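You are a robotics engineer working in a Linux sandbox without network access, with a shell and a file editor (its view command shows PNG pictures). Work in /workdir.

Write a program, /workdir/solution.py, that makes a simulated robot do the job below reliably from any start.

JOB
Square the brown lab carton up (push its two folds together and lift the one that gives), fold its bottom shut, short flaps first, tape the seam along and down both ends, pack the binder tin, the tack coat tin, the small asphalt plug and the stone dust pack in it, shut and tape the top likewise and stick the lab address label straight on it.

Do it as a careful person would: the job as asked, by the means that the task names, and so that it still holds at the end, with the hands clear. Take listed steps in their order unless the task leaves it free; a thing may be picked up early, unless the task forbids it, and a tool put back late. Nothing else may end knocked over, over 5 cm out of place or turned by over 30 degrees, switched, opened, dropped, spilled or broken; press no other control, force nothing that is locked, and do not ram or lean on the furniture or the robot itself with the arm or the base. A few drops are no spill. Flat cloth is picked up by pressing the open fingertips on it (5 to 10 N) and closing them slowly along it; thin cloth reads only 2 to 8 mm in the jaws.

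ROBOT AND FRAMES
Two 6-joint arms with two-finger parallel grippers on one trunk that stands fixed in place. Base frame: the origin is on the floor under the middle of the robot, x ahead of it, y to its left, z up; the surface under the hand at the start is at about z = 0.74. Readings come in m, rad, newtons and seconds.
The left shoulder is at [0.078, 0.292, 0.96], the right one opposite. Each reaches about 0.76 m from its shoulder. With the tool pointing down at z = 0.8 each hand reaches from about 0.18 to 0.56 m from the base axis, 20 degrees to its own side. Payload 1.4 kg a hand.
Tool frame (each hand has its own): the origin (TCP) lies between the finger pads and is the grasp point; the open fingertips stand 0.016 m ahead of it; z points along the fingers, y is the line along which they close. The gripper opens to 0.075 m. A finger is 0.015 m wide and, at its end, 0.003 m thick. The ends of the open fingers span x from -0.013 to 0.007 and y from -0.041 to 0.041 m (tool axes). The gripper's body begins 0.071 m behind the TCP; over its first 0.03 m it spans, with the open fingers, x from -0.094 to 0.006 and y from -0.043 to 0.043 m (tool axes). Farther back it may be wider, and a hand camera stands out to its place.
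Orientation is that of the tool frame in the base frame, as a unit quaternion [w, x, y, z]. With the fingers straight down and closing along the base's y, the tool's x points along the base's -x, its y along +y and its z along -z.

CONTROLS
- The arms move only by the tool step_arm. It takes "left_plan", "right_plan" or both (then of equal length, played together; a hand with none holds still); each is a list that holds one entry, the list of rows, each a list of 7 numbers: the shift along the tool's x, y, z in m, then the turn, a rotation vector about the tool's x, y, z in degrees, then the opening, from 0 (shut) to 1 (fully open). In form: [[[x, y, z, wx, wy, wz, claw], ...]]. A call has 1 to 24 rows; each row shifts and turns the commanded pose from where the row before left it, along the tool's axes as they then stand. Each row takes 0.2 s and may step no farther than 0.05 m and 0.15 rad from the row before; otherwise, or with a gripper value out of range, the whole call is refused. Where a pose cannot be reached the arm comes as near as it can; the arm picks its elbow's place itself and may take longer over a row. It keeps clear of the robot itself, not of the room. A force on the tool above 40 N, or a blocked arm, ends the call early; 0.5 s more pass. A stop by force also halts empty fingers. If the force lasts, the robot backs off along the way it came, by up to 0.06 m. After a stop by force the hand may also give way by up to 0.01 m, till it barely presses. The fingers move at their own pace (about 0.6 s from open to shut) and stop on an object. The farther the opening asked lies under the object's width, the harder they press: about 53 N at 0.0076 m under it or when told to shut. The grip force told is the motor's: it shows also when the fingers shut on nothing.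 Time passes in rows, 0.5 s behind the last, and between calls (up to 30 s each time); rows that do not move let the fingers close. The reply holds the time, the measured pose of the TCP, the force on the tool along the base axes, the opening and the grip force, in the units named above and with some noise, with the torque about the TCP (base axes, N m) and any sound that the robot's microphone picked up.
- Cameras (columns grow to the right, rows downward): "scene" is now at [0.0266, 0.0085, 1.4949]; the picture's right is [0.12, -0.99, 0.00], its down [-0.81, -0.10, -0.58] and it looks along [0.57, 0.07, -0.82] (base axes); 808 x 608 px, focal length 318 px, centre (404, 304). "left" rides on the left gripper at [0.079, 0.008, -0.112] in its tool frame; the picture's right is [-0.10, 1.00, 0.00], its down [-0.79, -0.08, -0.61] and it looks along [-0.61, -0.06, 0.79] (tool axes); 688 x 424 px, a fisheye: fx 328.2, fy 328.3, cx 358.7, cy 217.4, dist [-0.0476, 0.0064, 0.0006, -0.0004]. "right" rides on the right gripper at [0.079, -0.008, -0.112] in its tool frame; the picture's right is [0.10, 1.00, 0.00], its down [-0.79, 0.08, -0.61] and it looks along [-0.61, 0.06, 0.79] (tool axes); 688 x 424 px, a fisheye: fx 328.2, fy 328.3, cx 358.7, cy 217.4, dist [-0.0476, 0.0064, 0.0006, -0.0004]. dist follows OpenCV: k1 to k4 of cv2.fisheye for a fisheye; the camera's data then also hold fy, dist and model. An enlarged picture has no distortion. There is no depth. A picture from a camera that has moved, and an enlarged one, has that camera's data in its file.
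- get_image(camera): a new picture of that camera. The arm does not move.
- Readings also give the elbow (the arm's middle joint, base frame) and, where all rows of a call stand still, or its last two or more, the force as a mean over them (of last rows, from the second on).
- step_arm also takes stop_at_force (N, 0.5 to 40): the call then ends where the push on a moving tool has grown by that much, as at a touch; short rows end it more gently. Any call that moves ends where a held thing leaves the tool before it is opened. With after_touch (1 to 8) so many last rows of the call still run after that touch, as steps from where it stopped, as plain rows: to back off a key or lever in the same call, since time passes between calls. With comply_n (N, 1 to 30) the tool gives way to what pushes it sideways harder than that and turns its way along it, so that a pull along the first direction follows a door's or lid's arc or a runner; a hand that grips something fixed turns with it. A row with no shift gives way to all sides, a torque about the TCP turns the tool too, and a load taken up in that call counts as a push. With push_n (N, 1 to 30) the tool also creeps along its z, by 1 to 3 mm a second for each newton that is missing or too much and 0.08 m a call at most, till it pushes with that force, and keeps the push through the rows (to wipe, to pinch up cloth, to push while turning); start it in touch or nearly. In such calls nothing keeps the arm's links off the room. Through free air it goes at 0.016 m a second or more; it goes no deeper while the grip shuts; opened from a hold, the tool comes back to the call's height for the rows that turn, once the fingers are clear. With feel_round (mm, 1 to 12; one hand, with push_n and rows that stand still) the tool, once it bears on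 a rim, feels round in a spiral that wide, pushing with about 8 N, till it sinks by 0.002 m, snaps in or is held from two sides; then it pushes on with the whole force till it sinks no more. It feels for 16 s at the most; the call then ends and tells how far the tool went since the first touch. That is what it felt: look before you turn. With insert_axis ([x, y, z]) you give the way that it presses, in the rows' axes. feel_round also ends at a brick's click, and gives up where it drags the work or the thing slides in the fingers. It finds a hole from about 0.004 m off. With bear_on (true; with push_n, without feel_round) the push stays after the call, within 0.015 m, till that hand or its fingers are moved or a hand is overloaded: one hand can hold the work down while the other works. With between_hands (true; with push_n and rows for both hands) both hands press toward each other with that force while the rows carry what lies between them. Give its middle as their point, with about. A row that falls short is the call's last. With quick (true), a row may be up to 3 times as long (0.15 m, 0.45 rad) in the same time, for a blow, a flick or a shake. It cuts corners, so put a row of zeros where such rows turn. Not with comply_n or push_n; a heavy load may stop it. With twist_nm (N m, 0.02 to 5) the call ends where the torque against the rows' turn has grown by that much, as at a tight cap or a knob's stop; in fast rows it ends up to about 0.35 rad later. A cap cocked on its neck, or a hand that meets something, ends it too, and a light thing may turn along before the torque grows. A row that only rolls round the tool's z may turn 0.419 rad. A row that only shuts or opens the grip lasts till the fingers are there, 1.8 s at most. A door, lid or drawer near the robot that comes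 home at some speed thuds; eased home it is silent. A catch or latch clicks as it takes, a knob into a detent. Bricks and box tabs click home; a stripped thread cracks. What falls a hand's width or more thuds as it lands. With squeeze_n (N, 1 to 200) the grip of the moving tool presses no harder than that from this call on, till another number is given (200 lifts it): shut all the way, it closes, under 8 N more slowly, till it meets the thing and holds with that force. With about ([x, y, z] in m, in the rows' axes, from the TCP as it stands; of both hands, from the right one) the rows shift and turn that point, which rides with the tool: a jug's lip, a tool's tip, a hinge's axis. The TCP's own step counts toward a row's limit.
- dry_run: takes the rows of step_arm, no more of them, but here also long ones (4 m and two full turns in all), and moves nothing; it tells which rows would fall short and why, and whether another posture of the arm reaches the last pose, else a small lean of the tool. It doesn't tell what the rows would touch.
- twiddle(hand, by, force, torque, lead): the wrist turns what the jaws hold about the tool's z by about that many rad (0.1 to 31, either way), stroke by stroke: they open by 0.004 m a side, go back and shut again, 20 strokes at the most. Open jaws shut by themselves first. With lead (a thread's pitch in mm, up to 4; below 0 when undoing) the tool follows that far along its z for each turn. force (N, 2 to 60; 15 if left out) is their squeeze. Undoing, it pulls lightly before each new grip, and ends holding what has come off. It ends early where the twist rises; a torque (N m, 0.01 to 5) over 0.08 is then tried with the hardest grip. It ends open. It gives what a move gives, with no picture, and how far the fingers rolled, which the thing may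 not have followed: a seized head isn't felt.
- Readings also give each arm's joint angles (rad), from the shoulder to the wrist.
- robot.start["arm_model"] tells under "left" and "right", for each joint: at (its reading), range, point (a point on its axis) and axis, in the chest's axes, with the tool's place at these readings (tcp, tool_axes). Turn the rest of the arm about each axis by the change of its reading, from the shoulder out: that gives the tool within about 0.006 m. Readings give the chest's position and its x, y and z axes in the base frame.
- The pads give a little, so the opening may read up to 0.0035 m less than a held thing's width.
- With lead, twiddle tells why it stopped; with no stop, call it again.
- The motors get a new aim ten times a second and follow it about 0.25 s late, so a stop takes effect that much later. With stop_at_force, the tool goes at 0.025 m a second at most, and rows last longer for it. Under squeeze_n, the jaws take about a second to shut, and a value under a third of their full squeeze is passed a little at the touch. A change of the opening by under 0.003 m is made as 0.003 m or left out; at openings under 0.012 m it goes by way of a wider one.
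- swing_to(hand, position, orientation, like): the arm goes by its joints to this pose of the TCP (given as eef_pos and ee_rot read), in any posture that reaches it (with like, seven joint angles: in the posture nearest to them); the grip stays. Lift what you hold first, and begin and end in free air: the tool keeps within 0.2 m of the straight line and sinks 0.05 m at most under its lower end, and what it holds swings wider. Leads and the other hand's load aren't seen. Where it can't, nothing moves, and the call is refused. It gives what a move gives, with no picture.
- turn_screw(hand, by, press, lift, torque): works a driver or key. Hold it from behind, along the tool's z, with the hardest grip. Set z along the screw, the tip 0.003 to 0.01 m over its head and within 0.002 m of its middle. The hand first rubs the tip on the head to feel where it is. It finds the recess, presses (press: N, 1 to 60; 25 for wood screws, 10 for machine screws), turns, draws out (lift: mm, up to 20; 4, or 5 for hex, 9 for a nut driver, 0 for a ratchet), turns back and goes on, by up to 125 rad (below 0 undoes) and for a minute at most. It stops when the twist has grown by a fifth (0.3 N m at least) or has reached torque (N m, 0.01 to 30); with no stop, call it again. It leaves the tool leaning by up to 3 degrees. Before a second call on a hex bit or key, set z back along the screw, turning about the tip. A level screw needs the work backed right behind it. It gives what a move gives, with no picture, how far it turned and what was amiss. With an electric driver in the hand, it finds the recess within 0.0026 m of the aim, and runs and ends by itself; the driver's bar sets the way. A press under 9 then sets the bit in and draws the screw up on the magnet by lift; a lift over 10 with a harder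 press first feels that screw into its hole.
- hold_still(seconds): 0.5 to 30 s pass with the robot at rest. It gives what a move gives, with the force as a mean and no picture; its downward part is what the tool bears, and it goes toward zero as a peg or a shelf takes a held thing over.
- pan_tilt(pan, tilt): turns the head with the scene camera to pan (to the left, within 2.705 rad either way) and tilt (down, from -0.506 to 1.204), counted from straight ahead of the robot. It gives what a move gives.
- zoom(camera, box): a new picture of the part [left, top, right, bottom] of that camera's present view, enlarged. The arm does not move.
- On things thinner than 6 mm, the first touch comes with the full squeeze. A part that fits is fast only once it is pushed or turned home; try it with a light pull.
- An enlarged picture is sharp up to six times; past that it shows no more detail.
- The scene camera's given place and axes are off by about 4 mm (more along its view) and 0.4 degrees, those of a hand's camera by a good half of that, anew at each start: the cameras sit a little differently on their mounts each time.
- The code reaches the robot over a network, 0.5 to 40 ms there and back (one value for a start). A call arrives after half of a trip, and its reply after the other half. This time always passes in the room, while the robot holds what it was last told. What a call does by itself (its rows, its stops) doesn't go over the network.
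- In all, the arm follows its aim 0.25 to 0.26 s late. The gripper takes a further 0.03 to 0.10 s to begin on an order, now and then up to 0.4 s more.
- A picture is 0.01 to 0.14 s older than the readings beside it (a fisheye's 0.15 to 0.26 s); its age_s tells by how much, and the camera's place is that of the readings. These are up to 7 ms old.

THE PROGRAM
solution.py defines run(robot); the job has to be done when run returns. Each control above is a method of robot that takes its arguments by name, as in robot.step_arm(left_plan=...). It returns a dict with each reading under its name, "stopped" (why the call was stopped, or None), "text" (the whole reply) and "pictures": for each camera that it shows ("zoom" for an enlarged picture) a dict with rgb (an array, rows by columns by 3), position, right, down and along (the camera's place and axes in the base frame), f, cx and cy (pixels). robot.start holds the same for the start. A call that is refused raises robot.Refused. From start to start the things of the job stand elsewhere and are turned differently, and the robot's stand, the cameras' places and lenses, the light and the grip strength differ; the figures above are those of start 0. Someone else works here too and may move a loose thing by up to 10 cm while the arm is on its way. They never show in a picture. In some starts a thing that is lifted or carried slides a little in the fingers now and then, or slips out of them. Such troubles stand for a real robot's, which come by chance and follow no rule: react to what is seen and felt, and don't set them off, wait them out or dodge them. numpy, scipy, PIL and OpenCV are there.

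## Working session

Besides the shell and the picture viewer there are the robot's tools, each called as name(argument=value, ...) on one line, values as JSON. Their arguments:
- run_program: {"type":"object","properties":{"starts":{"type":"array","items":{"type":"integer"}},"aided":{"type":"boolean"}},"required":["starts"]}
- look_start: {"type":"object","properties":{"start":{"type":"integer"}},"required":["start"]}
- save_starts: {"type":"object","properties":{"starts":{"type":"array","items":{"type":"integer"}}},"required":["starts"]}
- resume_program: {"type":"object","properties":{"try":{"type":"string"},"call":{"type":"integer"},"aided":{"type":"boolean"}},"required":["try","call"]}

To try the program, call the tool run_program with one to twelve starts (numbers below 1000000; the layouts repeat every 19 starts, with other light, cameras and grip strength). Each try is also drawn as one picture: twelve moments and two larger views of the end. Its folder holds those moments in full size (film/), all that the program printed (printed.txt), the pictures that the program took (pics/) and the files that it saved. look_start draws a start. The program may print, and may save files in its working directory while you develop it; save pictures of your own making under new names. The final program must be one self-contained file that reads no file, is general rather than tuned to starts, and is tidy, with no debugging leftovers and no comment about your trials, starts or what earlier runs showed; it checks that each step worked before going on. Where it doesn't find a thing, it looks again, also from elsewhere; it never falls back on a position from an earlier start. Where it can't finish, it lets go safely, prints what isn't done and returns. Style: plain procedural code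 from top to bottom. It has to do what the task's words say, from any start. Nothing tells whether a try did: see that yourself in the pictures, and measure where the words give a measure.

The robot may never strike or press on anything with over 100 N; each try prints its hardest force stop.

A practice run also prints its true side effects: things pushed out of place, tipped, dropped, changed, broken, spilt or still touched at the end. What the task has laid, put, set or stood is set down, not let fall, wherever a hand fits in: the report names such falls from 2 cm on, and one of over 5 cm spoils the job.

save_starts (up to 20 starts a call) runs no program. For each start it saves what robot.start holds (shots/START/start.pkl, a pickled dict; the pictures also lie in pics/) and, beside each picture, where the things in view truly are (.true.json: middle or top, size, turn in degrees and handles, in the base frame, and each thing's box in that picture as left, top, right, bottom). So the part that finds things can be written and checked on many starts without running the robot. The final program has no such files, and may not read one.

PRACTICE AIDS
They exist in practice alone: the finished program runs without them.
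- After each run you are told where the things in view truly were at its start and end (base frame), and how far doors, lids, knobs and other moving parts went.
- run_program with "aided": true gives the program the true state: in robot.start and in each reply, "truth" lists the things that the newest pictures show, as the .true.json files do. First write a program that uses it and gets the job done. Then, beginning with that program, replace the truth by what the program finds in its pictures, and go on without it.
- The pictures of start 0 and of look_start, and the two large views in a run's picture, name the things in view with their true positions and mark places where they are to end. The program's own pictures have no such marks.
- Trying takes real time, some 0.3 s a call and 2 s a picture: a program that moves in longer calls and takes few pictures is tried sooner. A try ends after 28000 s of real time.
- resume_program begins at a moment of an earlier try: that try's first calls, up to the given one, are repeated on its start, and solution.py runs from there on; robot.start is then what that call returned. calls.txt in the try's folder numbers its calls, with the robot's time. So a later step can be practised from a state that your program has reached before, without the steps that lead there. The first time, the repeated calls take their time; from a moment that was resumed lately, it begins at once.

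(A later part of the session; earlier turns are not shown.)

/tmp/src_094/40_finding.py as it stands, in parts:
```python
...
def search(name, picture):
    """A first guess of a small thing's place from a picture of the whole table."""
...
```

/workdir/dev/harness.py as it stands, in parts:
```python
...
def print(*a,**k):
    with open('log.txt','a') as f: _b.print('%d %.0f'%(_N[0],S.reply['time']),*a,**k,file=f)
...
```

run_program(starts=[202,213,201,209,191,195,214,215,216,217], aided=true)

```text
start 202: the program ran to its end; ended at 1448 s after 835 calls; force stops 0; side effects: none; picture: runs/099_start202/film.png
truly, at the start (base frame, m): binder tin middle [0.532, 0.199, 0.758], turned -29.0 degrees; brown lab carton inside top [0.237, 0.151, 0.828], turned -84.0 degrees; tack coat tin middle [0.542, -0.246, 0.758], turned -83.0 degrees; small asphalt plug middle [0.532, 0.101, 0.759], turned -101.0 degrees; stone dust pack middle [0.634, 0.309, 0.757], turned -11.0 degrees; lab address label middle [0.377, 0.385, 0.815], turned -95.0 degrees; brown lab carton back wall middle [0.3, -0.013, 0.752], turned to 178.0 degrees (shut 90.0, open 0.0); brown lab carton back bottom flap middle [0.206, -0.023, 0.752], turned to 0.0 degrees (shut 90.0, open 0.0); brown lab carton back top flap middle [0.393, -0.004, 0.752], turned to 0.0 degrees (shut 90.0, open 0.0); brown lab carton left wall middle [0.277, 0.195, 0.749], turned to 2.0 degrees (shut 90.0, open 0.0); brown lab carton left top flap middle [0.367, 0.205, 0.749], turned to 0.0 degrees (shut 90.0, open 0.0); label feeder middle [0.403, 0.383, 0.777], turned -95.0 degrees; brown lab carton left bottom flap middle [0.188, 0.186, 0.749], turned to 0.0 degrees (shut 90.0, open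 0.0); brown lab carton front bottom flap middle [0.188, 0.146, 0.742], turned to 0.0 degrees (shut 90.0, open 0.0); brown lab carton front top flap middle [0.375, 0.165, 0.742], turned to 0.0 degrees (shut 90.0, open 0.0); red tape gun middle [0.314, -0.261, 0.769], turned 8.0 degrees
truly, at the end (base frame, m): brown lab carton middle [0.48, -0.002, 0.793], turned -91.0 degrees; lab address label middle [0.354, 0.0, 0.845], turned 180.0 degrees; label feeder middle [0.403, 0.383, 0.777], turned -95.0 degrees; red tape gun middle [0.319, -0.261, 0.769], turned 8.0 degrees
truly, parts that move: brown lab carton back wall turns from 90 (shut) to 0 (open) degrees: 178 at the start, 45 to 178 on the way, 91.3 at the end; brown lab carton back bottom flap turns from 90 (shut) to 0 (open) degrees: 0 at the start, 0 to 90.3 on the way, 89.9 at the end; brown lab carton back top flap turns from 90 (shut) to 0 (open) degrees: 0 at the start, -0.1 to 90.4 on the way, 90.1 at the end; brown lab carton left wall turns from 90 (shut) to 0 (open) degrees: 2 at the start, 2 to 135 on the way, 88.7 at the end; brown lab carton left top flap turns from 90 (shut) to 0 (open) degrees: 0 at the start, 0 to 151.4 on the way, 91.4 at the end; brown lab carton left bottom flap turns from 90 (shut) to 0 (open) degrees: 0 at the start, 0 to 149 on the way, 89.7 at the end; brown lab carton front bottom flap turns from 90 (shut) to 0 (open) degrees: 0 at the start, 0 to 90.3 on the way, 90 at the end; brown lab carton front top flap turns from 90 (shut) to 0 (open) degrees: 0 at the start, -2.3 to 90.3 on the way, 90.2 at the end

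start 213: the program ran to its end; ended at 1396 s after 841 calls; force stops 0; side effects: none; picture: runs/099_start213/film.png
truly, at the start (base frame, m): brown lab carton middle [0.41, 0.085, 0.742], turned -90.0 degrees; binder tin middle [0.669, 0.335, 0.758], turned -121.0 degrees; brown lab carton inside top [0.365, 0.085, 0.828], turned -90.0 degrees; tack coat tin middle [0.685, -0.439, 0.758], turned 27.0 degrees; small asphalt plug middle [0.619, 0.047, 0.759], turned 9.0 degrees; stone dust pack middle [0.559, 0.416, 0.757], turned -168.0 degrees; lab address label middle [0.405, 0.33, 0.815], turned -90.0 degrees; brown lab carton back bottom flap middle [0.316, -0.085, 0.752], turned to 0.0 degrees (shut 90.0, open 0.0); brown lab carton front bottom flap middle [0.316, 0.085, 0.742], turned to 0.0 degrees (shut 90.0, open 0.0); brown lab carton back wall middle [0.41, -0.085, 0.752], turned to 178.0 degrees (shut 90.0, open 0.0); brown lab carton left bottom flap middle [0.32, 0.125, 0.749], turned to 0.0 degrees (shut 90.0, open 0.0); brown lab carton left wall middle [0.41, 0.125, 0.749], turned to 2.0 degrees (shut 90.0, open 0.0); brown lab carton back top flap middle [0.504, -0.085, 0.752], turned to 0.0 degrees (shut 90.0, open 0.0); label feeder middle [0.431, 0.33, 0.777], turned -90.0 degrees; brown lab carton front top flap middle [0.504, 0.085, 0.742], turned to 0.0 degrees (shut 90.0, open 0.0); brown lab carton left top flap middle [0.5, 0.125, 0.749], turned to 0.0 degrees (shut 90.0, open 0.0)
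truly, at the end (base frame, m): brown lab carton middle [0.478, -0.062, 0.792], turned -92.0 degrees; lab address label middle [0.351, -0.061, 0.845], turned 179.0 degrees; label feeder middle [0.431, 0.33, 0.777], turned -90.0 degrees; red tape gun middle [0.417, -0.319, 0.769], turned 10.0 degrees
truly, parts that move: brown lab carton back bottom flap turns from 90 (shut) to 0 (open) degrees: 0 at the start, 0 to 90.3 on the way, 89.9 at the end; brown lab carton front bottom flap turns from 90 (shut) to 0 (open) degrees: 0 at the start, 0 to 90.3 on the way, 90 at the end; brown lab carton back wall turns from 90 (shut) to 0 (open) degrees: 178 at the start, 49.9 to 178 on the way, 92.2 at the end; brown lab carton left bottom flap turns from 90 (shut) to 0 (open) degrees: 0 at the start, 0 to 149.7 on the way, 89.7 at the end; brown lab carton left wall turns from 90 (shut) to 0 (open) degrees: 2 at the start, 2 to 130.1 on the way, 87.8 at the end; brown lab carton back top flap turns from 90 (shut) to 0 (open) degrees: 0 at the start, -1.1 to 90.3 on the way, 90.1 at the end; brown lab carton front top flap turns from 90 (shut) to 0 (open) degrees: 0 at the start, -4.5 to 90.4 on the way, 90.2 at the end; brown lab carton left top flap turns from 90 (shut) to 0 (open) degrees: 0 at the start, 0 to 153.3 on the way, 92.6 at the end

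start 201: the program ran to its end; ended at 1358 s after 805 calls; force stops 0; side effects: none; picture: runs/099_start201/film.png
truly, at the start (base frame, m): binder tin middle [0.319, 0.402, 0.758], turned 87.0 degrees; brown lab carton inside top [0.379, 0.201, 0.828], turned -111.0 degrees; tack coat tin middle [0.723, -0.347, 0.758], turned -122.0 degrees; small asphalt plug middle [0.7, -0.252, 0.759], turned 38.0 degrees; stone dust pack middle [0.633, 0.569, 0.757], turned 8.0 degrees; lab address label middle [0.429, 0.453, 0.815], turned -57.0 degrees; brown lab carton right bottom flap middle [0.262, 0.02, 0.745], turned to -0.0 degrees (shut 90.0, open 0.0); brown lab carton back bottom flap middle [0.273, 0.059, 0.752], turned to 0.0 degrees (shut 90.0, open 0.0); brown lab carton back wall middle [0.361, 0.026, 0.752], turned to 178.0 degrees (shut 90.0, open 0.0); brown lab carton back top flap middle [0.448, -0.007, 0.752], turned to 0.0 degrees (shut 90.0, open 0.0); red tape gun middle [0.407, -0.206, 0.769], turned 10.0 degrees; brown lab carton front bottom flap middle [0.333, 0.218, 0.742], turned to 0.0 degrees (shut 90.0, open 0.0); brown lab carton left bottom flap middle [0.351, 0.254, 0.749], turned to 0.0 degrees (shut 90.0, open 0.0); brown lab carton left wall middle [0.435, 0.223, 0.749], turned to 2.0 degrees (shut 90.0, open 0.0); brown lab carton front top flap middle [0.509, 0.152, 0.742], turned to 0.0 degrees (shut 90.0, open 0.0); label feeder middle [0.451, 0.467, 0.777], turned -57.0 degrees
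truly, at the end (base frame, m): brown lab carton middle [0.477, 0.057, 0.793], turned -90.0 degrees; lab address label middle [0.346, 0.06, 0.846], turned 180.0 degrees; label feeder middle [0.451, 0.467, 0.777], turned -57.0 degrees
truly, parts that move: brown lab carton right bottom flap turns from 90 (shut) to 0 (open) degrees: -0 at the start, -0 to 143 on the way, 89.7 at the end; brown lab carton back bottom flap turns from 90 (shut) to 0 (open) degrees: 0 at the start, 0 to 90.3 on the way, 89.9 at the end; brown lab carton back wall turns from 90 (shut) to 0 (open) degrees: 178 at the start, 45 to 178 on the way, 90.6 at the end; brown lab carton back top flap turns from 90 (shut) to 0 (open) degrees: 0 at the start, -2.2 to 90.3 on the way, 90 at the end; brown lab carton front bottom flap turns from 90 (shut) to 0 (open) degrees: 0 at the start, 0 to 90.3 on the way, 90 at the end; brown lab carton left bottom flap turns from 90 (shut) to 0 (open) degrees: 0 at the start, 0 to 146 on the way, 89.7 at the end; brown lab carton left wall turns from 90 (shut) to 0 (open) degrees: 2 at the start, 2 to 135 on the way, 89.4 at the end; brown lab carton front top flap turns from 90 (shut) to 0 (open) degrees: 0 at the start, -1.3 to 90.3 on the way, 90.2 at the end

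start 209: the program ran to its end; ended at 1362 s after 820 calls; force stops 0; side effects: none; picture: runs/099_start209/film.png
truly, at the start (base frame, m): binder tin middle [0.656, -0.006, 0.758], turned -77.0 degrees; brown lab carton inside top [0.402, 0.124, 0.828], turned -85.0 degrees; tack coat tin middle [0.732, -0.351, 0.758], turned 88.0 degrees; small asphalt plug middle [0.761, -0.267, 0.759], turned -18.0 degrees; stone dust pack middle [0.672, 0.183, 0.757], turned 155.0 degrees; lab address label middle [0.392, 0.354, 0.815], turned -53.0 degrees; brown lab carton left bottom flap middle [0.353, 0.16, 0.749], turned to 0.0 degrees (shut 90.0, open 0.0); brown lab carton front bottom flap middle [0.353, 0.12, 0.742], turned to 0.0 degrees (shut 90.0, open 0.0); brown lab carton left wall middle [0.443, 0.167, 0.749], turned to 2.0 degrees (shut 90.0, open 0.0); label feeder middle [0.413, 0.369, 0.777], turned -53.0 degrees; brown lab carton back bottom flap middle [0.367, -0.05, 0.752], turned to 0.0 degrees (shut 90.0, open 0.0); brown lab carton left top flap middle [0.532, 0.175, 0.749], turned to 0.0 degrees (shut 90.0, open 0.0); brown lab carton front top flap middle [0.54, 0.135, 0.742], turned to 0.0 degrees (shut 90.0, open 0.0); brown lab carton back wall middle [0.46, -0.042, 0.752], turned to 178.0 degrees (shut 90.0, open 0.0); brown lab carton right bottom flap middle [0.374, -0.089, 0.745], turned to -0.0 degrees (shut 90.0, open 0.0); red tape gun middle [0.498, -0.247, 0.769], turned 6.0 degrees
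truly, at the end (base frame, m): brown lab carton middle [0.46, -0.016, 0.792], turned -91.0 degrees; lab address label middle [0.328, -0.009, 0.845], turned 179.0 degrees; label feeder middle [0.413, 0.369, 0.777], turned -53.0 degrees
truly, parts that move: brown lab carton left bottom flap turns from 90 (shut) to 0 (open) degrees: 0 at the start, 0 to 155.2 on the way, 90.2 at the end; brown lab carton front bottom flap turns from 90 (shut) to 0 (open) degrees: 0 at the start, 0 to 90.4 on the way, 90 at the end; brown lab carton left wall turns from 90 (shut) to 0 (open) degrees: 2 at the start, 2 to 130.1 on the way, 87.9 at the end; brown lab carton back bottom flap turns from 90 (shut) to 0 (open) degrees: 0 at the start, 0 to 90.3 on the way, 90 at the end; brown lab carton left top flap turns from 90 (shut) to 0 (open) degrees: 0 at the start, 0 to 156.9 on the way, 94.9 at the end; brown lab carton front top flap turns from 90 (shut) to 0 (open) degrees: 0 at the start, 0 to 90.4 on the way, 90.2 at the end; brown lab carton back wall turns from 90 (shut) to 0 (open) degrees: 178 at the start, 49.9 to 178 on the way, 92.1 at the end; brown lab carton right bottom flap turns from 90 (shut) to 0 (open) degrees: -0 at the start, -0 to 144.2 on the way, 89.7 at the end

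start 191: the program ran to its end; ended at 1377 s after 830 calls; force stops 0; side effects: none; picture: runs/099_start191/film.png
truly, at the start (base frame, m): binder tin middle [0.616, 0.18, 0.758], turned -126.0 degrees; brown lab carton inside top [0.365, 0.085, 0.828], turned -90.0 degrees; tack coat tin middle [0.627, -0.47, 0.758], turned 18.0 degrees; small asphalt plug middle [0.698, -0.364, 0.759], turned 2.0 degrees; stone dust pack middle [0.683, 0.318, 0.757], turned -74.0 degrees; lab address label middle [0.405, 0.33, 0.815], turned -90.0 degrees; brown lab carton left bottom flap middle [0.32, 0.125, 0.749], turned to 0.0 degrees (shut 90.0, open 0.0); brown lab carton front bottom flap middle [0.316, 0.085, 0.742], turned to 0.0 degrees (shut 90.0, open 0.0); brown lab carton left wall middle [0.41, 0.125, 0.749], turned to 2.0 degrees (shut 90.0, open 0.0); brown lab carton left top flap middle [0.5, 0.125, 0.749], turned to 0.0 degrees (shut 90.0, open 0.0); label feeder middle [0.431, 0.33, 0.777], turned -90.0 degrees; brown lab carton front top flap middle [0.504, 0.085, 0.742], turned to 0.0 degrees (shut 90.0, open 0.0); red tape gun middle [0.416, -0.321, 0.769], turned 10.0 degrees; brown lab carton back bottom flap middle [0.316, -0.085, 0.752], turned to 0.0 degrees (shut 90.0, open 0.0); brown lab carton back wall middle [0.41, -0.085, 0.752], turned to 178.0 degrees (shut 90.0, open 0.0); brown lab carton right bottom flap middle [0.32, -0.125, 0.745], turned to -0.0 degrees (shut 90.0, open 0.0)
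truly, at the end (base frame, m): brown lab carton middle [0.477, -0.065, 0.792], turned -92.0 degrees; lab address label middle [0.35, -0.052, 0.845], turned 179.0 degrees; label feeder middle [0.431, 0.33, 0.777], turned -90.0 degrees; red tape gun middle [0.424, -0.324, 0.769], turned 10.0 degrees
truly, parts that move: brown lab carton left bottom flap turns from 90 (shut) to 0 (open) degrees: 0 at the start, 0 to 156 on the way, 90.7 at the end; brown lab carton front bottom flap turns from 90 (shut) to 0 (open) degrees: 0 at the start, 0 to 90.4 on the way, 90 at the end; brown lab carton left wall turns from 90 (shut) to 0 (open) degrees: 2 at the start, 2 to 135 on the way, 88.4 at the end; brown lab carton left top flap turns from 90 (shut) to 0 (open) degrees: 0 at the start, 0 to 159 on the way, 96.2 at the end; brown lab carton front top flap turns from 90 (shut) to 0 (open) degrees: 0 at the start, -0.3 to 90.5 on the way, 90.3 at the end; brown lab carton back bottom flap turns from 90 (shut) to 0 (open) degrees: 0 at the start, 0 to 90.3 on the way, 89.9 at the end; brown lab carton back wall turns from 90 (shut) to 0 (open) degrees: 178 at the start, 45 to 178 on the way, 91.6 at the end; brown lab carton right bottom flap turns from 90 (shut) to 0 (open) degrees: -0 at the start, -0 to 145.7 on the way, 89.7 at the end

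start 195: the program ran to its end; ended at 1359 s after 823 calls; force stops 0; side effects: none; picture: runs/099_start195/film.png
truly, at the start (base frame, m): brown lab carton middle [0.31, 0.085, 0.742], turned -90.0 degrees; binder tin middle [0.556, 0.331, 0.758], turned -143.0 degrees; brown lab carton inside top [0.265, 0.085, 0.828], turned -90.0 degrees; tack coat tin middle [0.539, -0.409, 0.758], turned -17.0 degrees; small asphalt plug middle [0.524, -0.067, 0.759], turned -109.0 degrees; stone dust pack middle [0.437, 0.457, 0.757], turned 95.0 degrees; lab address label middle [0.305, 0.33, 0.815], turned -90.0 degrees; red tape gun middle [0.316, -0.321, 0.769], turned 10.0 degrees; label feeder middle [0.331, 0.33, 0.777], turned -90.0 degrees; brown lab carton right wall middle [0.31, -0.125, 0.745], turned to 2.0 degrees (shut 90.0, open 0.0); brown lab carton right bottom flap middle [0.22, -0.125, 0.745], turned to -0.0 degrees (shut 90.0, open 0.0); brown lab carton right top flap middle [0.4, -0.125, 0.745], turned to -0.0 degrees (shut 90.0, open 0.0); brown lab carton back wall middle [0.31, -0.085, 0.752], turned to 178.0 degrees (shut 90.0, open 0.0); brown lab carton back bottom flap middle [0.216, -0.085, 0.752], turned to 0.0 degrees (shut 90.0, open 0.0); brown lab carton back top flap middle [0.404, -0.085, 0.752], turned to 0.0 degrees (shut 90.0, open 0.0)
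truly, at the end (base frame, m): brown lab carton middle [0.484, -0.04, 0.792], turned -91.0 degrees; lab address label middle [0.355, -0.036, 0.845], turned 180.0 degrees; label feeder middle [0.331, 0.33, 0.777], turned -90.0 degrees; red tape gun middle [0.316, -0.322, 0.769], turned 11.0 degrees
truly, parts that move: brown lab carton right wall turns from 90 (shut) to 0 (open) degrees: 2 at the start, 2 to 135 on the way, 89.9 at the end; brown lab carton right bottom flap turns from 90 (shut) to 0 (open) degrees: -0 at the start, -0 to 144.5 on the way, 89.7 at the end; brown lab carton right top flap turns from 90 (shut) to 0 (open) degrees: -0 at the start, -0 to 144.9 on the way, 90 at the end; brown lab carton back wall turns from 90 (shut) to 0 (open) degrees: 178 at the start, 45 to 178 on the way, 90.1 at the end; brown lab carton back bottom flap turns from 90 (shut) to 0 (open) degrees: 0 at the start, 0 to 90.3 on the way, 89.9 at the end; brown lab carton back top flap turns from 90 (shut) to 0 (open) degrees: 0 at the start, 0 to 90.5 on the way, 90.2 at the end; brown lab carton front top flap turns from 90 (shut) to 0 (open) degrees: 0 at the start, -1.7 to 90.5 on the way, 90.2 at the end; brown lab carton left top flap turns from 90 (shut) to 0 (open) degrees: 0 at the start, 0 to 154.3 on the way, 93.2 at the end

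start 214: the program ran to its end; ended at 1345 s after 797 calls; force stops 0; side effects: none; picture: runs/099_start214/film.png
truly, at the start (base frame, m): brown lab carton middle [0.31, 0.085, 0.742], turned -90.0 degrees; binder tin middle [0.556, 0.331, 0.758], turned -143.0 degrees; brown lab carton inside top [0.265, 0.085, 0.828], turned -90.0 degrees; tack coat tin middle [0.539, -0.409, 0.758], turned -17.0 degrees; small asphalt plug middle [0.524, -0.067, 0.759], turned -109.0 degrees; stone dust pack middle [0.437, 0.457, 0.757], turned 95.0 degrees; lab address label middle [0.305, 0.33, 0.815], turned -90.0 degrees; label feeder middle [0.331, 0.33, 0.777], turned -90.0 degrees; red tape gun middle [0.316, -0.321, 0.769], turned 10.0 degrees; brown lab carton left top flap middle [0.4, 0.125, 0.749], turned to 0.0 degrees (shut 90.0, open 0.0); brown lab carton left wall middle [0.31, 0.125, 0.749], turned to 2.0 degrees (shut 90.0, open 0.0); brown lab carton front top flap middle [0.404, 0.085, 0.742], turned to 0.0 degrees (shut 90.0, open 0.0); brown lab carton left bottom flap middle [0.22, 0.125, 0.749], turned to 0.0 degrees (shut 90.0, open 0.0); brown lab carton front bottom flap middle [0.216, 0.085, 0.742], turned to 0.0 degrees (shut 90.0, open 0.0); brown lab carton right wall middle [0.31, -0.125, 0.745], turned to 2.0 degrees (shut 90.0, open 0.0); brown lab carton right bottom flap middle [0.22, -0.125, 0.745], turned to -0.0 degrees (shut 90.0, open 0.0)
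truly, at the end (base frame, m): brown lab carton middle [0.475, -0.041, 0.792], turned -91.0 degrees; lab address label middle [0.347, -0.04, 0.845], turned 179.0 degrees; label feeder middle [0.331, 0.33, 0.777], turned -90.0 degrees; red tape gun middle [0.313, -0.322, 0.769], turned 10.0 degrees
truly, parts that move: brown lab carton left top flap turns from 90 (shut) to 0 (open) degrees: 0 at the start, 0 to 156.8 on the way, 94.8 at the end; brown lab carton left wall turns from 90 (shut) to 0 (open) degrees: 2 at the start, 2 to 135 on the way, 89 at the end; brown lab carton front top flap turns from 90 (shut) to 0 (open) degrees: 0 at the start, -2.3 to 90.5 on the way, 90.3 at the end; brown lab carton left bottom flap turns from 90 (shut) to 0 (open) degrees: 0 at the start, 0 to 156 on the way, 90.6 at the end; brown lab carton front bottom flap turns from 90 (shut) to 0 (open) degrees: 0 at the start, 0 to 90.4 on the way, 90 at the end; brown lab carton right wall turns from 90 (shut) to 0 (open) degrees: 2 at the start, 2 to 135 on the way, 89 at the end; brown lab carton right bottom flap turns from 90 (shut) to 0 (open) degrees: -0 at the start, -0 to 141.7 on the way, 89.7 at the end; brown lab carton right top flap turns from 90 (shut) to 0 (open) degrees: -0 at the start, -0 to 142.8 on the way, 90 at the end

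start 215: the program ran to its end; ended at 1310 s after 781 calls; force stops 0; side effects: none; picture: runs/099_start215/film.png
truly, at the start (base frame, m): brown lab carton middle [0.468, 0.139, 0.742], turned -63.0 degrees; binder tin middle [0.634, 0.363, 0.758], turned -71.0 degrees; brown lab carton inside top [0.428, 0.118, 0.828], turned -63.0 degrees; tack coat tin middle [0.758, -0.34, 0.758], turned -39.0 degrees; small asphalt plug middle [0.664, 0.184, 0.759], turned 172.0 degrees; stone dust pack middle [0.536, 0.384, 0.757], turned -13.0 degrees; lab address label middle [0.39, 0.436, 0.815], turned -88.0 degrees; brown lab carton front bottom flap middle [0.384, 0.096, 0.742], turned to 0.0 degrees (shut 90.0, open 0.0); brown lab carton left bottom flap middle [0.369, 0.133, 0.749], turned to 0.0 degrees (shut 90.0, open 0.0); brown lab carton back bottom flap middle [0.462, -0.055, 0.752], turned to 0.0 degrees (shut 90.0, open 0.0); label feeder middle [0.416, 0.437, 0.777], turned -88.0 degrees; brown lab carton left wall middle [0.449, 0.174, 0.749], turned to 2.0 degrees (shut 90.0, open 0.0); brown lab carton back wall middle [0.546, -0.012, 0.752], turned to 178.0 degrees (shut 90.0, open 0.0); red tape gun middle [0.498, -0.233, 0.769], turned 9.0 degrees; brown lab carton left top flap middle [0.529, 0.216, 0.749], turned to 0.0 degrees (shut 90.0, open 0.0); brown lab carton front top flap middle [0.551, 0.182, 0.742], turned to 0.0 degrees (shut 90.0, open 0.0)
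truly, at the end (base frame, m): brown lab carton middle [0.459, -0.004, 0.792], turned -92.0 degrees; lab address label middle [0.33, 0.0, 0.846], turned 178.0 degrees; label feeder middle [0.416, 0.437, 0.777], turned -88.0 degrees
truly, parts that move: brown lab carton front bottom flap turns from 90 (shut) to 0 (open) degrees: 0 at the start, 0 to 90.3 on the way, 90 at the end; brown lab carton left bottom flap turns from 90 (shut) to 0 (open) degrees: 0 at the start, 0 to 152.9 on the way, 89.7 at the end; brown lab carton back bottom flap turns from 90 (shut) to 0 (open) degrees: 0 at the start, 0 to 90.3 on the way, 90 at the end; brown lab carton left wall turns from 90 (shut) to 0 (open) degrees: 2 at the start, 2 to 130.3 on the way, 87.8 at the end; brown lab carton back wall turns from 90 (shut) to 0 (open) degrees: 178 at the start, 49.7 to 178 on the way, 92.2 at the end; brown lab carton left top flap turns from 90 (shut) to 0 (open) degrees: 0 at the start, 0 to 156.7 on the way, 94.9 at the end; brown lab carton front top flap turns from 90 (shut) to 0 (open) degrees: 0 at the start, -0.6 to 90.4 on the way, 90.2 at the end; brown lab carton back top flap turns from 90 (shut) to 0 (open) degrees: 0 at the start, -1.4 to 90.3 on the way, 90.2 at the end

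start 216: the program ran to its end; ended at 1266 s after 765 calls; force stops 0; side effects: none; picture: runs/099_start216/film.png
truly, at the start (base frame, m): brown lab carton middle [0.359, 0.018, 0.742], turned -74.0 degrees; binder tin middle [0.655, 0.188, 0.758], turned -65.0 degrees; brown lab carton inside top [0.316, 0.006, 0.828], turned -74.0 degrees; tack coat tin middle [0.535, -0.553, 0.758], turned 60.0 degrees; small asphalt plug middle [0.681, -0.452, 0.759], turned 163.0 degrees; stone dust pack middle [0.707, 0.271, 0.757], turned 6.0 degrees; lab address label middle [0.426, 0.268, 0.815], turned -97.0 degrees; red tape gun middle [0.426, -0.363, 0.769], turned 9.0 degrees; label feeder middle [0.451, 0.265, 0.777], turned -97.0 degrees; brown lab carton right bottom flap middle [0.33, -0.209, 0.745], turned to -0.0 degrees (shut 90.0, open 0.0); brown lab carton back bottom flap middle [0.315, -0.171, 0.752], turned to 0.0 degrees (shut 90.0, open 0.0); brown lab carton right wall middle [0.417, -0.184, 0.745], turned to 2.0 degrees (shut 90.0, open 0.0); brown lab carton back wall middle [0.406, -0.146, 0.752], turned to 178.0 degrees (shut 90.0, open 0.0)
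truly, at the end (base frame, m): brown lab carton middle [0.459, -0.04, 0.792], turned -90.0 degrees; lab address label middle [0.33, -0.042, 0.845], turned 180.0 degrees; red tape gun middle [0.42, -0.364, 0.769], turned 9.0 degrees; label feeder middle [0.451, 0.265, 0.777], turned -97.0 degrees
truly, parts that move: brown lab carton right bottom flap turns from 90 (shut) to 0 (open) degrees: -0 at the start, -0 to 143.4 on the way, 89.7 at the end; brown lab carton back bottom flap turns from 90 (shut) to 0 (open) degrees: 0 at the start, 0 to 90.3 on the way, 90 at the end; brown lab carton right wall turns from 90 (shut) to 0 (open) degrees: 2 at the start, 2 to 130.3 on the way, 89.5 at the end; brown lab carton back wall turns from 90 (shut) to 0 (open) degrees: 178 at the start, 49.7 to 178 on the way, 90.5 at the end; brown lab carton left top flap turns from 90 (shut) to 0 (open) degrees: 0 at the start, 0 to 155.6 on the way, 94.1 at the end; brown lab carton front top flap turns from 90 (shut) to 0 (open) degrees: 0 at the start, -1.2 to 90.5 on the way, 90.3 at the end; brown lab carton back top flap turns from 90 (shut) to 0 (open) degrees: 0 at the start, -0.5 to 90.6 on the way, 90.3 at the end; brown lab carton left wall turns from 90 (shut) to 0 (open) degrees: 2 at the start, 2 to 130.3 on the way, 89.5 at the end

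start 217: the program ran to its end; ended at 1365 s after 824 calls; force stops 0; side effects: none; picture: runs/099_start217/film.png
truly, at the start (base frame, m): brown lab carton middle [0.309, 0.019, 0.742], turned -68.0 degrees; binder tin middle [0.521, 0.065, 0.758], turned 112.0 degrees; brown lab carton inside top [0.268, 0.002, 0.828], turned -68.0 degrees; tack coat tin middle [0.735, -0.369, 0.758], turned -139.0 degrees; small asphalt plug middle [0.556, -0.045, 0.759], turned 47.0 degrees; stone dust pack middle [0.497, 0.401, 0.757], turned -98.0 degrees; lab address label middle [0.254, 0.316, 0.815], turned -107.0 degrees; brown lab carton front bottom flap middle [0.222, -0.016, 0.742], turned to 0.0 degrees (shut 90.0, open 0.0); brown lab carton left bottom flap middle [0.211, 0.023, 0.749], turned to 0.0 degrees (shut 90.0, open 0.0); brown lab carton back bottom flap middle [0.286, -0.173, 0.752], turned to 0.0 degrees (shut 90.0, open 0.0); brown lab carton left wall middle [0.294, 0.056, 0.749], turned to 2.0 degrees (shut 90.0, open 0.0); label feeder middle [0.278, 0.309, 0.777], turned -107.0 degrees; brown lab carton back wall middle [0.373, -0.138, 0.752], turned to 178.0 degrees (shut 90.0, open 0.0); brown lab carton left top flap middle [0.377, 0.09, 0.749], turned to 0.0 degrees (shut 90.0, open 0.0); brown lab carton front top flap middle [0.396, 0.055, 0.742], turned to 0.0 degrees (shut 90.0, open 0.0); brown lab carton back top flap middle [0.46, -0.103, 0.752], turned to 0.0 degrees (shut 90.0, open 0.0)
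truly, at the end (base frame, m): brown lab carton middle [0.494, -0.149, 0.792], turned -89.0 degrees; lab address label middle [0.347, -0.15, 0.845], turned 163.0 degrees; red tape gun middle [0.271, -0.62, 0.769], turned 35.0 degrees; label feeder middle [0.278, 0.309, 0.777], turned -107.0 degrees; brown lab carton right wall middle [0.409, -0.276, 0.792], turned to 90.4 degrees (shut 90.0, open 0.0); brown lab carton right top flap middle [0.409, -0.233, 0.839], turned to 89.9 degrees (shut 90.0, open 0.0)
truly, parts that move: brown lab carton front bottom flap turns from 90 (shut) to 0 (open) degrees: 0 at the start, 0 to 90.4 on the way, 90 at the end; brown lab carton left bottom flap turns from 90 (shut) to 0 (open) degrees: 0 at the start, 0 to 152.2 on the way, 89.7 at the end; brown lab carton back bottom flap turns from 90 (shut) to 0 (open) degrees: 0 at the start, 0 to 90.4 on the way, 90 at the end; brown lab carton left wall turns from 90 (shut) to 0 (open) degrees: 2 at the start, 2 to 130 on the way, 90.4 at the end; brown lab carton back wall turns from 90 (shut) to 0 (open) degrees: 178 at the start, 50 to 178 on the way, 89.6 at the end; brown lab carton left top flap turns from 90 (shut) to 0 (open) degrees: 0 at the start, 0 to 155.1 on the way, 93.7 at the end; brown lab carton front top flap turns from 90 (shut) to 0 (open) degrees: 0 at the start, -0.9 to 90.4 on the way, 90.2 at the end; brown lab carton back top flap turns from 90 (shut) to 0 (open) degrees: 0 at the start, 0 to 90.5 on the way, 90.2 at the end
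FAILED stick the label on it
```

```bash
cd /workdir; cat > dev/rollstat.py <<'E'
import sys,glob,re,collections,numpy as np
D=collections.defaultdict(list)
for d in sorted(glob.glob('/workdir/runs/%s*'%sys.argv[1])):
    row=[]
    for l in open(d+'/log.txt'):
        m=re.search(r'roller (\d+) model +(\S+) +(\S+) +(\S+) t\S+ \| true +(\S+) +(\S+) t(\d+) yawerr (\S+) \| carton err v (\S+) yaw (\S+) ?(\S*)',l)
        if m: D[int(m[1])].append([float(x) for x in m.groups()[1:10]]+[m[11].count('r')])
for k,v in sorted(D.items()):
    v=np.array(v); print(k,len(v),'along %.0f'%v[:,3].mean(),'model v %.1f+-%.1f'%(v[:,1].mean(),v[:,1].std()),'true v %.1f+-%.1f [%.0f %.0f]'%(v[:,4].mean(),v[:,4].std(),v[:,4].min(),v[:,4].max()),'diff sd %.1f'%(v[:,4]-v[:,1]).std(),'tilt %.1f'%v[:,5].mean(),'yawerr %.1f'%v[:,6].mean(),'carton v %.1f+-%.1f'%(v[:,7].mean(),v[:,7].std()),'rips',v[:,9].min(),'%.1f'%v[:,9].mean())
E
python3 dev/rollstat.py 099; for d in runs/099*; do echo "=== $d"; grep -v "^[0-9]* [0-9]*   \|== \|solved\|^[0-9]* [0-9]* (" $d/log.txt | cut -c1-150 | head -12; done; grep -c . /tmp/shove.txt; grep FAIL /tmp/shove.txt | cut -c1-140
```

```text
1908 20 along 140 model v 4.8+-1.2 true v -0.6+-2.5 [-6 5] diff sd 2.3 tilt 90.5 yawerr -0.7 carton v 2.7+-1.3 rips 0.0 0.5
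1909 20 along 116 model v 4.0+-0.9 true v -1.9+-1.9 [-5 4] diff sd 2.1 tilt 91.0 yawerr 1.3 carton v 2.7+-1.3 rips 2.0 2.1
1912 20 along 108 model v 11.7+-1.1 true v 5.8+-2.1 [2 11] diff sd 2.2 tilt 90.8 yawerr -0.3 carton v 2.6+-1.3 rips 0.0 0.0
1914 20 along 108 model v 2.2+-1.8 true v -0.2+-2.6 [-5 5] diff sd 2.5 tilt 88.7 yawerr -1.1 carton v 2.5+-1.4 rips 0.0 0.7
1915 20 along 22 model v 0.4+-1.7 true v -1.6+-2.8 [-6 2] diff sd 2.4 tilt 89.0 yawerr -1.4 carton v 2.4+-1.6 rips 2.0 2.2
1920 20 along -53 model v 1.9+-1.4 true v -2.2+-2.4 [-5 4] diff sd 2.4 tilt 90.2 yawerr -0.7 carton v 3.4+-0.7 rips 2.0 2.7
1921 20 along -104 model v 1.4+-1.0 true v -3.2+-3.1 [-8 7] diff sd 3.1 tilt 90.8 yawerr -2.1 carton v 3.5+-0.7 rips 1.0 1.6
1922 20 along -154 model v 1.1+-1.2 true v -3.0+-3.7 [-9 8] diff sd 3.4 tilt 91.5 yawerr -2.4 carton v 3.5+-0.8 rips 0.0 0.8
1923 20 along -157 model v 0.8+-1.2 true v -3.6+-3.3 [-10 6] diff sd 3.2 tilt 91.1 yawerr -2.4 carton v 3.5+-0.8 rips 0.0 0.0
1927 20 along -160 model v 5.2+-1.2 true v 3.2+-3.7 [-2 16] diff sd 3.6 tilt 91.1 yawerr -0.9 carton v 3.5+-0.8 rips 0.0 0.0
1928 20 along -140 model v 2.2+-2.0 true v 2.1+-3.4 [-3 14] diff sd 3.3 tilt 91.3 yawerr -1.7 carton v 3.5+-0.7 rips 1.0 1.0
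1930 20 along -140 model v -0.1+-1.0 true v -0.2+-3.2 [-6 11] diff sd 3.2 tilt 91.2 yawerr -0.1 carton v 4.2+-1.4 rips 1.0 1.5
1931 20 along -173 model v -0.7+-1.2 true v -0.6+-3.9 [-6 13] diff sd 3.9 tilt 91.3 yawerr -1.0 carton v 4.4+-1.5 rips 0.0 0.1
1934 20 along -185 model v -0.1+-1.2 true v 0.1+-5.8 [-7 20] diff sd 5.4 tilt 91.2 yawerr -0.2 carton v 7.0+-4.0 rips 0.0 0.0
1935 20 along 88 model v 6.2+-1.0 true v 11.1+-4.6 [4 19] diff sd 4.7 tilt 92.8 yawerr -0.3 carton v 6.9+-3.9 rips 0.0 0.0
=== runs/099_start191
470 780 pack: the move was stopped: stopped in row 3 (right hand): the held thing left the tool; the commanded pose is now the measured one
470 780 withdraw: the stone dust pack slipped out of the fingers
512 840 pack: the tack coat tin is no longer where it was
=== runs/099_start195
381 659 pack: the binder tin was not gripped
461 768 pack: the move was stopped: stopped in row 2 (left hand): the held thing left the tool; the commanded pose is now the measured one
462 770 withdraw: the stone dust pack slipped out of the fingers
556 890 pack: the move was stopped: stopped in row 4 (right hand): the held thing left the tool; the commanded pose is now the measured one
556 890 withdraw: the small asphalt plug slipped out of the fingers
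=== runs/099_start201
262 428 tape_seam: the move was stopped: stopped in row 4 (right hand): the held thing left the tool; the commanded pose is now the measured one
265 436 withdraw: the gun slipped out of the fingers
=== runs/099_start202
455 799 pack: the stone dust pack was not gripped
=== runs/099_start209
557 880 pack: the move was stopped: stopped in row 1 (right hand): the held thing left the tool; the commanded pose is now the measured one
557 880 withdraw: the small asphalt plug slipped out of the fingers
=== runs/099_start213
85 85 stage_gun: a hand is held up
87 91 withdraw: a hand is held up
89 93 withdraw: a hand is held up
91 96 withdraw: a hand is held up
109 125 stage_gun: there is no room to put the gun down
113 130 withdraw: the move was stopped: stopped in row 12 (right hand): the held thing left the tool; the commanded pose is now the measured one
114 133 withdraw: the gun slipped out of the fingers
481 777 pack: the move was stopped: stopped in row 5 (right hand): the held thing left the tool; the commanded pose is now the measured one
481 777 withdraw: the stone dust pack slipped out of the fingers
524 840 pack: the tack coat tin is no longer where it was
=== runs/099_start214
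503 829 pack: the tack coat tin was not gripped
=== runs/099_start215
=== runs/099_start216
=== runs/099_start217
423 699 pack: the binder tin was not gripped
810 1364 stick_label: the label does not lie straight on the carton
812 1364 stick_label: the label does not lie straight on the carton
814 1364 stick_label: the label does not lie straight on the carton
816 1364 stick_label: the label does not lie straight on the carton
818 1364 stick_label: the label does not lie straight on the carton
820 1364 stick_label: the label does not lie straight on the carton
822 1364 stick_label: the label does not lie straight on the carton
824 1364 stick_label: the label does not lie straight on the carton
824 1364 FAILED stick the label on it
380
0 tack coat tin [ 0.732 -0.351] [ 0.785 -0.395] gap 134 drag FAIL no room to slide the tack coat tin
1 small asphalt plug [ 0.698 -0.364] [ 0.763 -0.428] gap 195 drag FAIL no room to slide the small asphalt plug
6 tack coat tin [ 0.758 -0.34 ] [ 0.768 -0.434] gap 238 drag FAIL no room to slide the tack coat tin
8 tack coat tin [ 0.735 -0.369] [ 0.776 -0.381] gap 160 drag FAIL no room to slide the tack coat tin
8 tack coat tin [ 0.735 -0.369] [ 0.808 -0.302] gap 154 drag FAIL no room to slide the tack coat tin
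9 small asphalt plug [ 0.718 -0.337] [ 0.797 -0.317] gap 138 drag FAIL no room to slide the small asphalt plug
11 tack coat tin [ 0.723 -0.347] [ 0.775 -0.336] gap 60 drag FAIL no room to slide the tack coat tin
11 tack coat tin [ 0.723 -0.347] [ 0.773 -0.348] gap 68 drag FAIL no room to slide the tack coat tin
11 tack coat tin [ 0.723 -0.347] [ 0.8  -0.32] gap 67 drag FAIL no room to slide the tack coat tin
12 small asphalt plug [0.532 0.101] [0.546 0.019] gap 15 drag FAIL no room to slide the small asphalt plug
14 tack coat tin [ 0.63  -0.575] [ 0.706 -0.615] gap 205 drag FAIL no room to slide the tack coat tin
15 tack coat tin [ 0.683 -0.219] [ 0.772 -0.22 ] gap 92 drag FAIL no room to slide the tack coat tin
```

```bash
cd /workdir; sed -n '/== step 20/,$p' runs/099_start217/log.txt | cut -c1-200 | head -40; cat src/85_label.py
```

```text
764 1280 == step 20 stick the label on it cpu 49
770 1288   seen scene label err [ 1.1 -1.4] 0.0 share 0.80 vis 1.00
770 1288   choose pinch the label [83 1 15] 6
773 1292   seen left label err [ 0.4 -2.5] 0.3 share 0.69 vis 0.90
786 1311   seen scene label None share 0.50 vis 0.00
787 1311   carton upright [ 0.408 -0.15 ] -89.0 fold 90.0 share 0.96 err [ 3.5 -1.5] -0.0 wall 90 bot -,-,-,- top -,90,-,-
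809 1364   carton upright [ 0.408 -0.149] -89.2 fold 90.0 share 0.79 err [ 2.8 -1.1] 0.1 wall 90 bot 90,-,90,- top 94,90,90,90
810 1364 stick_label: the label does not lie straight on the carton
811 1364   carton upright [ 0.408 -0.149] -89.2 fold 90.0 share 0.79 err [ 3.5 -0.6] -0.2 wall 90 bot -,-,-,- top -,90,-,-
812 1364 stick_label: the label does not lie straight on the carton
813 1364   carton upright [ 0.408 -0.148] -89.2 fold 90.0 share 0.79 err [ 3.5 -0.1] -0.2 wall 90 bot -,-,-,- top -,90,-,-
814 1364 stick_label: the label does not lie straight on the carton
815 1364   carton upright [ 0.408 -0.15 ] -89.0 fold 90.0 share 0.79 err [ 3.5 -1.5] -0.0 wall 90 bot -,-,-,- top -,90,-,-
816 1364 stick_label: the label does not lie straight on the carton
817 1364   carton upright [ 0.408 -0.15 ] -89.2 fold 90.0 share 0.79 err [ 3.5 -1.5] -0.2 wall 90 bot -,-,-,- top -,90,-,-
818 1364 stick_label: the label does not lie straight on the carton
819 1364   carton upright [ 0.408 -0.15 ] -89.2 fold 90.0 share 0.79 err [ 3.5 -1.5] -0.2 wall 90 bot -,-,-,- top -,90,-,-
820 1364 stick_label: the label does not lie straight on the carton
821 1364   carton upright [ 0.408 -0.149] -89.2 fold 90.0 share 0.79 err [ 3.5 -1. ] -0.2 wall 90 bot -,-,-,- top -,90,-,-
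822 1364 stick_label: the label does not lie straight on the carton
823 1364   carton upright [ 0.408 -0.149] -89.2 fold 90.0 share 0.79 err [ 3.5 -0.6] -0.2 wall 90 bot -,-,-,- top -,90,-,-
824 1364 stick_label: the label does not lie straight on the carton
824 1364 FAILED stick the label on it
# ---------------------------------------------------------------- the label

THIRD = LABEL[0] / 3  # the label bends at its thirds
DIPS = (60, 68, 76, 83)
BACK_OFF = 0.018  # the lower finger comes down this far from the label's end


def pinching(point, forward, dip, style, opening=0.0):
    """The left hand with its lower fingertip at a point. The pads' plane dips along the label by
    an angle; the style tells which finger is the lower one and how the hand is swung in that plane."""
    side, swing = style
    z, down = cos(dip) * forward - sin(dip) * Z, -sin(dip) * forward - cos(dip) * Z
    return tip_at(point - opening / 2 * down, axes(side * cross(down, z), z) @ rot(Y, side * swing))


def pinch_depth(dip):
    """How far the lower fingertip can reach past the label's edge before the upper one meets the label."""
    return min(0.014, OPEN * cos(dip) / sin(dip) - 0.001)


def picking(label, dip, style, raised=0.0, opening=OPEN, back=-0.003):
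    """The lower finger at the label's overhanging end, which it has raised by an angle."""
    f = toward(label.yaw)
    edge = level(label.at, LABEL_Z) - (THIRD / 2 + back) * f + THIRD * (sin(raised) * Z - cos(raised) * f)
    return pinching(edge + pinch_depth(dip) * (cos(dip) * f - sin(dip) * Z), f, dip, style, opening)


def laying(middle, u, style, free, slope, up=0.0):
    """The hand when the label's far end is in its place and its free length slopes up by an angle."""
    point = middle + LABEL[0] / 2 * u + free * (sin(slope) * Z - cos(slope) * u) + up * Z
    return pinching(point, u, np.interp(slope, (5, 25, 56), (30, 35, 45)), style)


def label_place():
    centre, u, v = frame()
    return centre + (WALL / 2 + BOARD) * Z - 0.043 * v, u


def take_label():
    """Raise the overhanging end with one finger and shut the other on it."""
    label, (middle, u) = locate("label"), label_place()
    world, above_carton = obstacles(["label", "feeder"]), obstacles(["carton"])

    def measures(option):
        dip, style = option[0], option[1:]
        yield room("left", picking(label, dip, style, back=BACK_OFF), world, OPEN)
        yield room("left", moved(picking(label, dip, style, back=BACK_OFF), 0.04 * Z), world, OPEN)
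        yield room("left", moved(picking(label, dip, style, dip, 0.0), 0.05 * Z), world, 0.0)
        yield from (room("left", laying(middle, u, style, 0.1, slope, up), above_carton, 0.0) for slope, up in ((5, 0), (56, 0.04)))

    options = sorted(product(DIPS, (1, -1), range(-45, 46, 15)), key=lambda option: option[0] + abs(option[2]) / 2)
    S.pinches.append(choose([option for option in options if option not in S.pinches[-1:]], measures, "pinch the label", 0.01, -0.008))
    dip, *style = S.pinches[-1]
    travel({"left": moved(picking(label, dip, style, back=BACK_OFF), 0.04 * Z)}, OPEN)
    label = note("label", spot("left", "label"))
    ready = picking(label, dip, style, back=BACK_OFF)
    move({"left": [moved(ready, 0.006 * Z)]}, 0.008)
    settle({"left": moved(ready, 0.006 * Z)})
    offset = S.aim["left"][0] - ready[0] - 0.006 * Z
    move({"left": [moved(stop, offset) for stop in (ready, *(picking(label, dip, style, raised) for raised in (0, 15, 30)))]}, 0.003)
    for raised, opening in zip(np.linspace(30, dip, 6)[1:], np.linspace(OPEN, 0, 6)[1:]):
        S.claw["left"] = opening
        move({"left": [moved(picking(label, dip, style, raised, opening), offset)]}, 0.005)
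    grip("left", 0.0, squeeze_n=200)
    shift("left", 0.08 * Z, 0.005)
    hanging = part((0, 0, 0.06), rot(Y, -style[0] * style[1]), (LABEL[1] / 2, 0.02, 0.06))
    S.held["left"] = SimpleNamespace(name="label", width=width("left"), weight=0.0, centre=np.zeros(3), skin=skin([hanging]),
                                     style=style, free=LABEL[0] - pinch_depth(dip))
    del S.things["label"]
    park()
    if seen_from_head("label", label):
        S.held["left"] = None
        note("label", label)
        raise Trouble("the label stayed on its feeder")


def lay_label():
    """Its far end goes down first. The right hand holds it down while the left one pulls off the glue."""
    see_carton()
    load, (middle, u) = S.held["left"], label_place()

    def hand(slope, up=0.0):
        return laying(middle, u, load.style, load.free - 0.002, slope, up)

    def finger(along, force=0.0, up=0.0):
        return pushing("right", tip_at(middle + along * u + up * Z, tool(heading(u) + 170, 25, 0)), -force * Z)

    travel({"left": hand(56, 0.04)})
    move({"left": [hand(56, 0.012)]})
    settle({"left": hand(56, 0.012)})
    S.held["left"] = None
    move({"left": [hand(56, -0.002), *(hand(slope) for slope in (40, 25, 12, 6))]}, 0.005)
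    travel({"right": finger(0.02, up=0.04)}, 0.0)
    move({"right": [finger(0.02), finger(0.02, 10)]}, 0.008)
    grip("left", 0.012)
    shift("left", -0.03 * u + 0.004 * Z, 0.004)
    shift("left", -0.02 * u + 0.05 * Z, 0.006)
    park("left")
    for start, along in ((0.02, -0.04), (-0.04, 0.04)):
        move({"right": [finger(start), finger(start, up=0.02), finger(along, up=0.02), finger(along), finger(along, 8)]}, 0.008)
    move({"right": [finger(0.04), finger(0.04, up=0.05)]}, 0.012)


def stick_label():
    if "label" in S.things:
        take_label()
    if S.held["left"]:
        lay_label()
    park()
    see_carton()
    middle, u = label_place()
    fit = match(aimed(close_up(middle, 0.11), middle, 0.11, 300), "white",
                lambda n: placed(LOOKS["label"].parts, level(n, middle[2]), rot(Z, n[2])), [*middle[:2], heading(u)], [0.01, 0.01, 4])
    if fit.share < 0.6 or abs(fit.numbers[2] - heading(u)) > 10:
        raise Trouble("the label does not lie straight on the carton")
```

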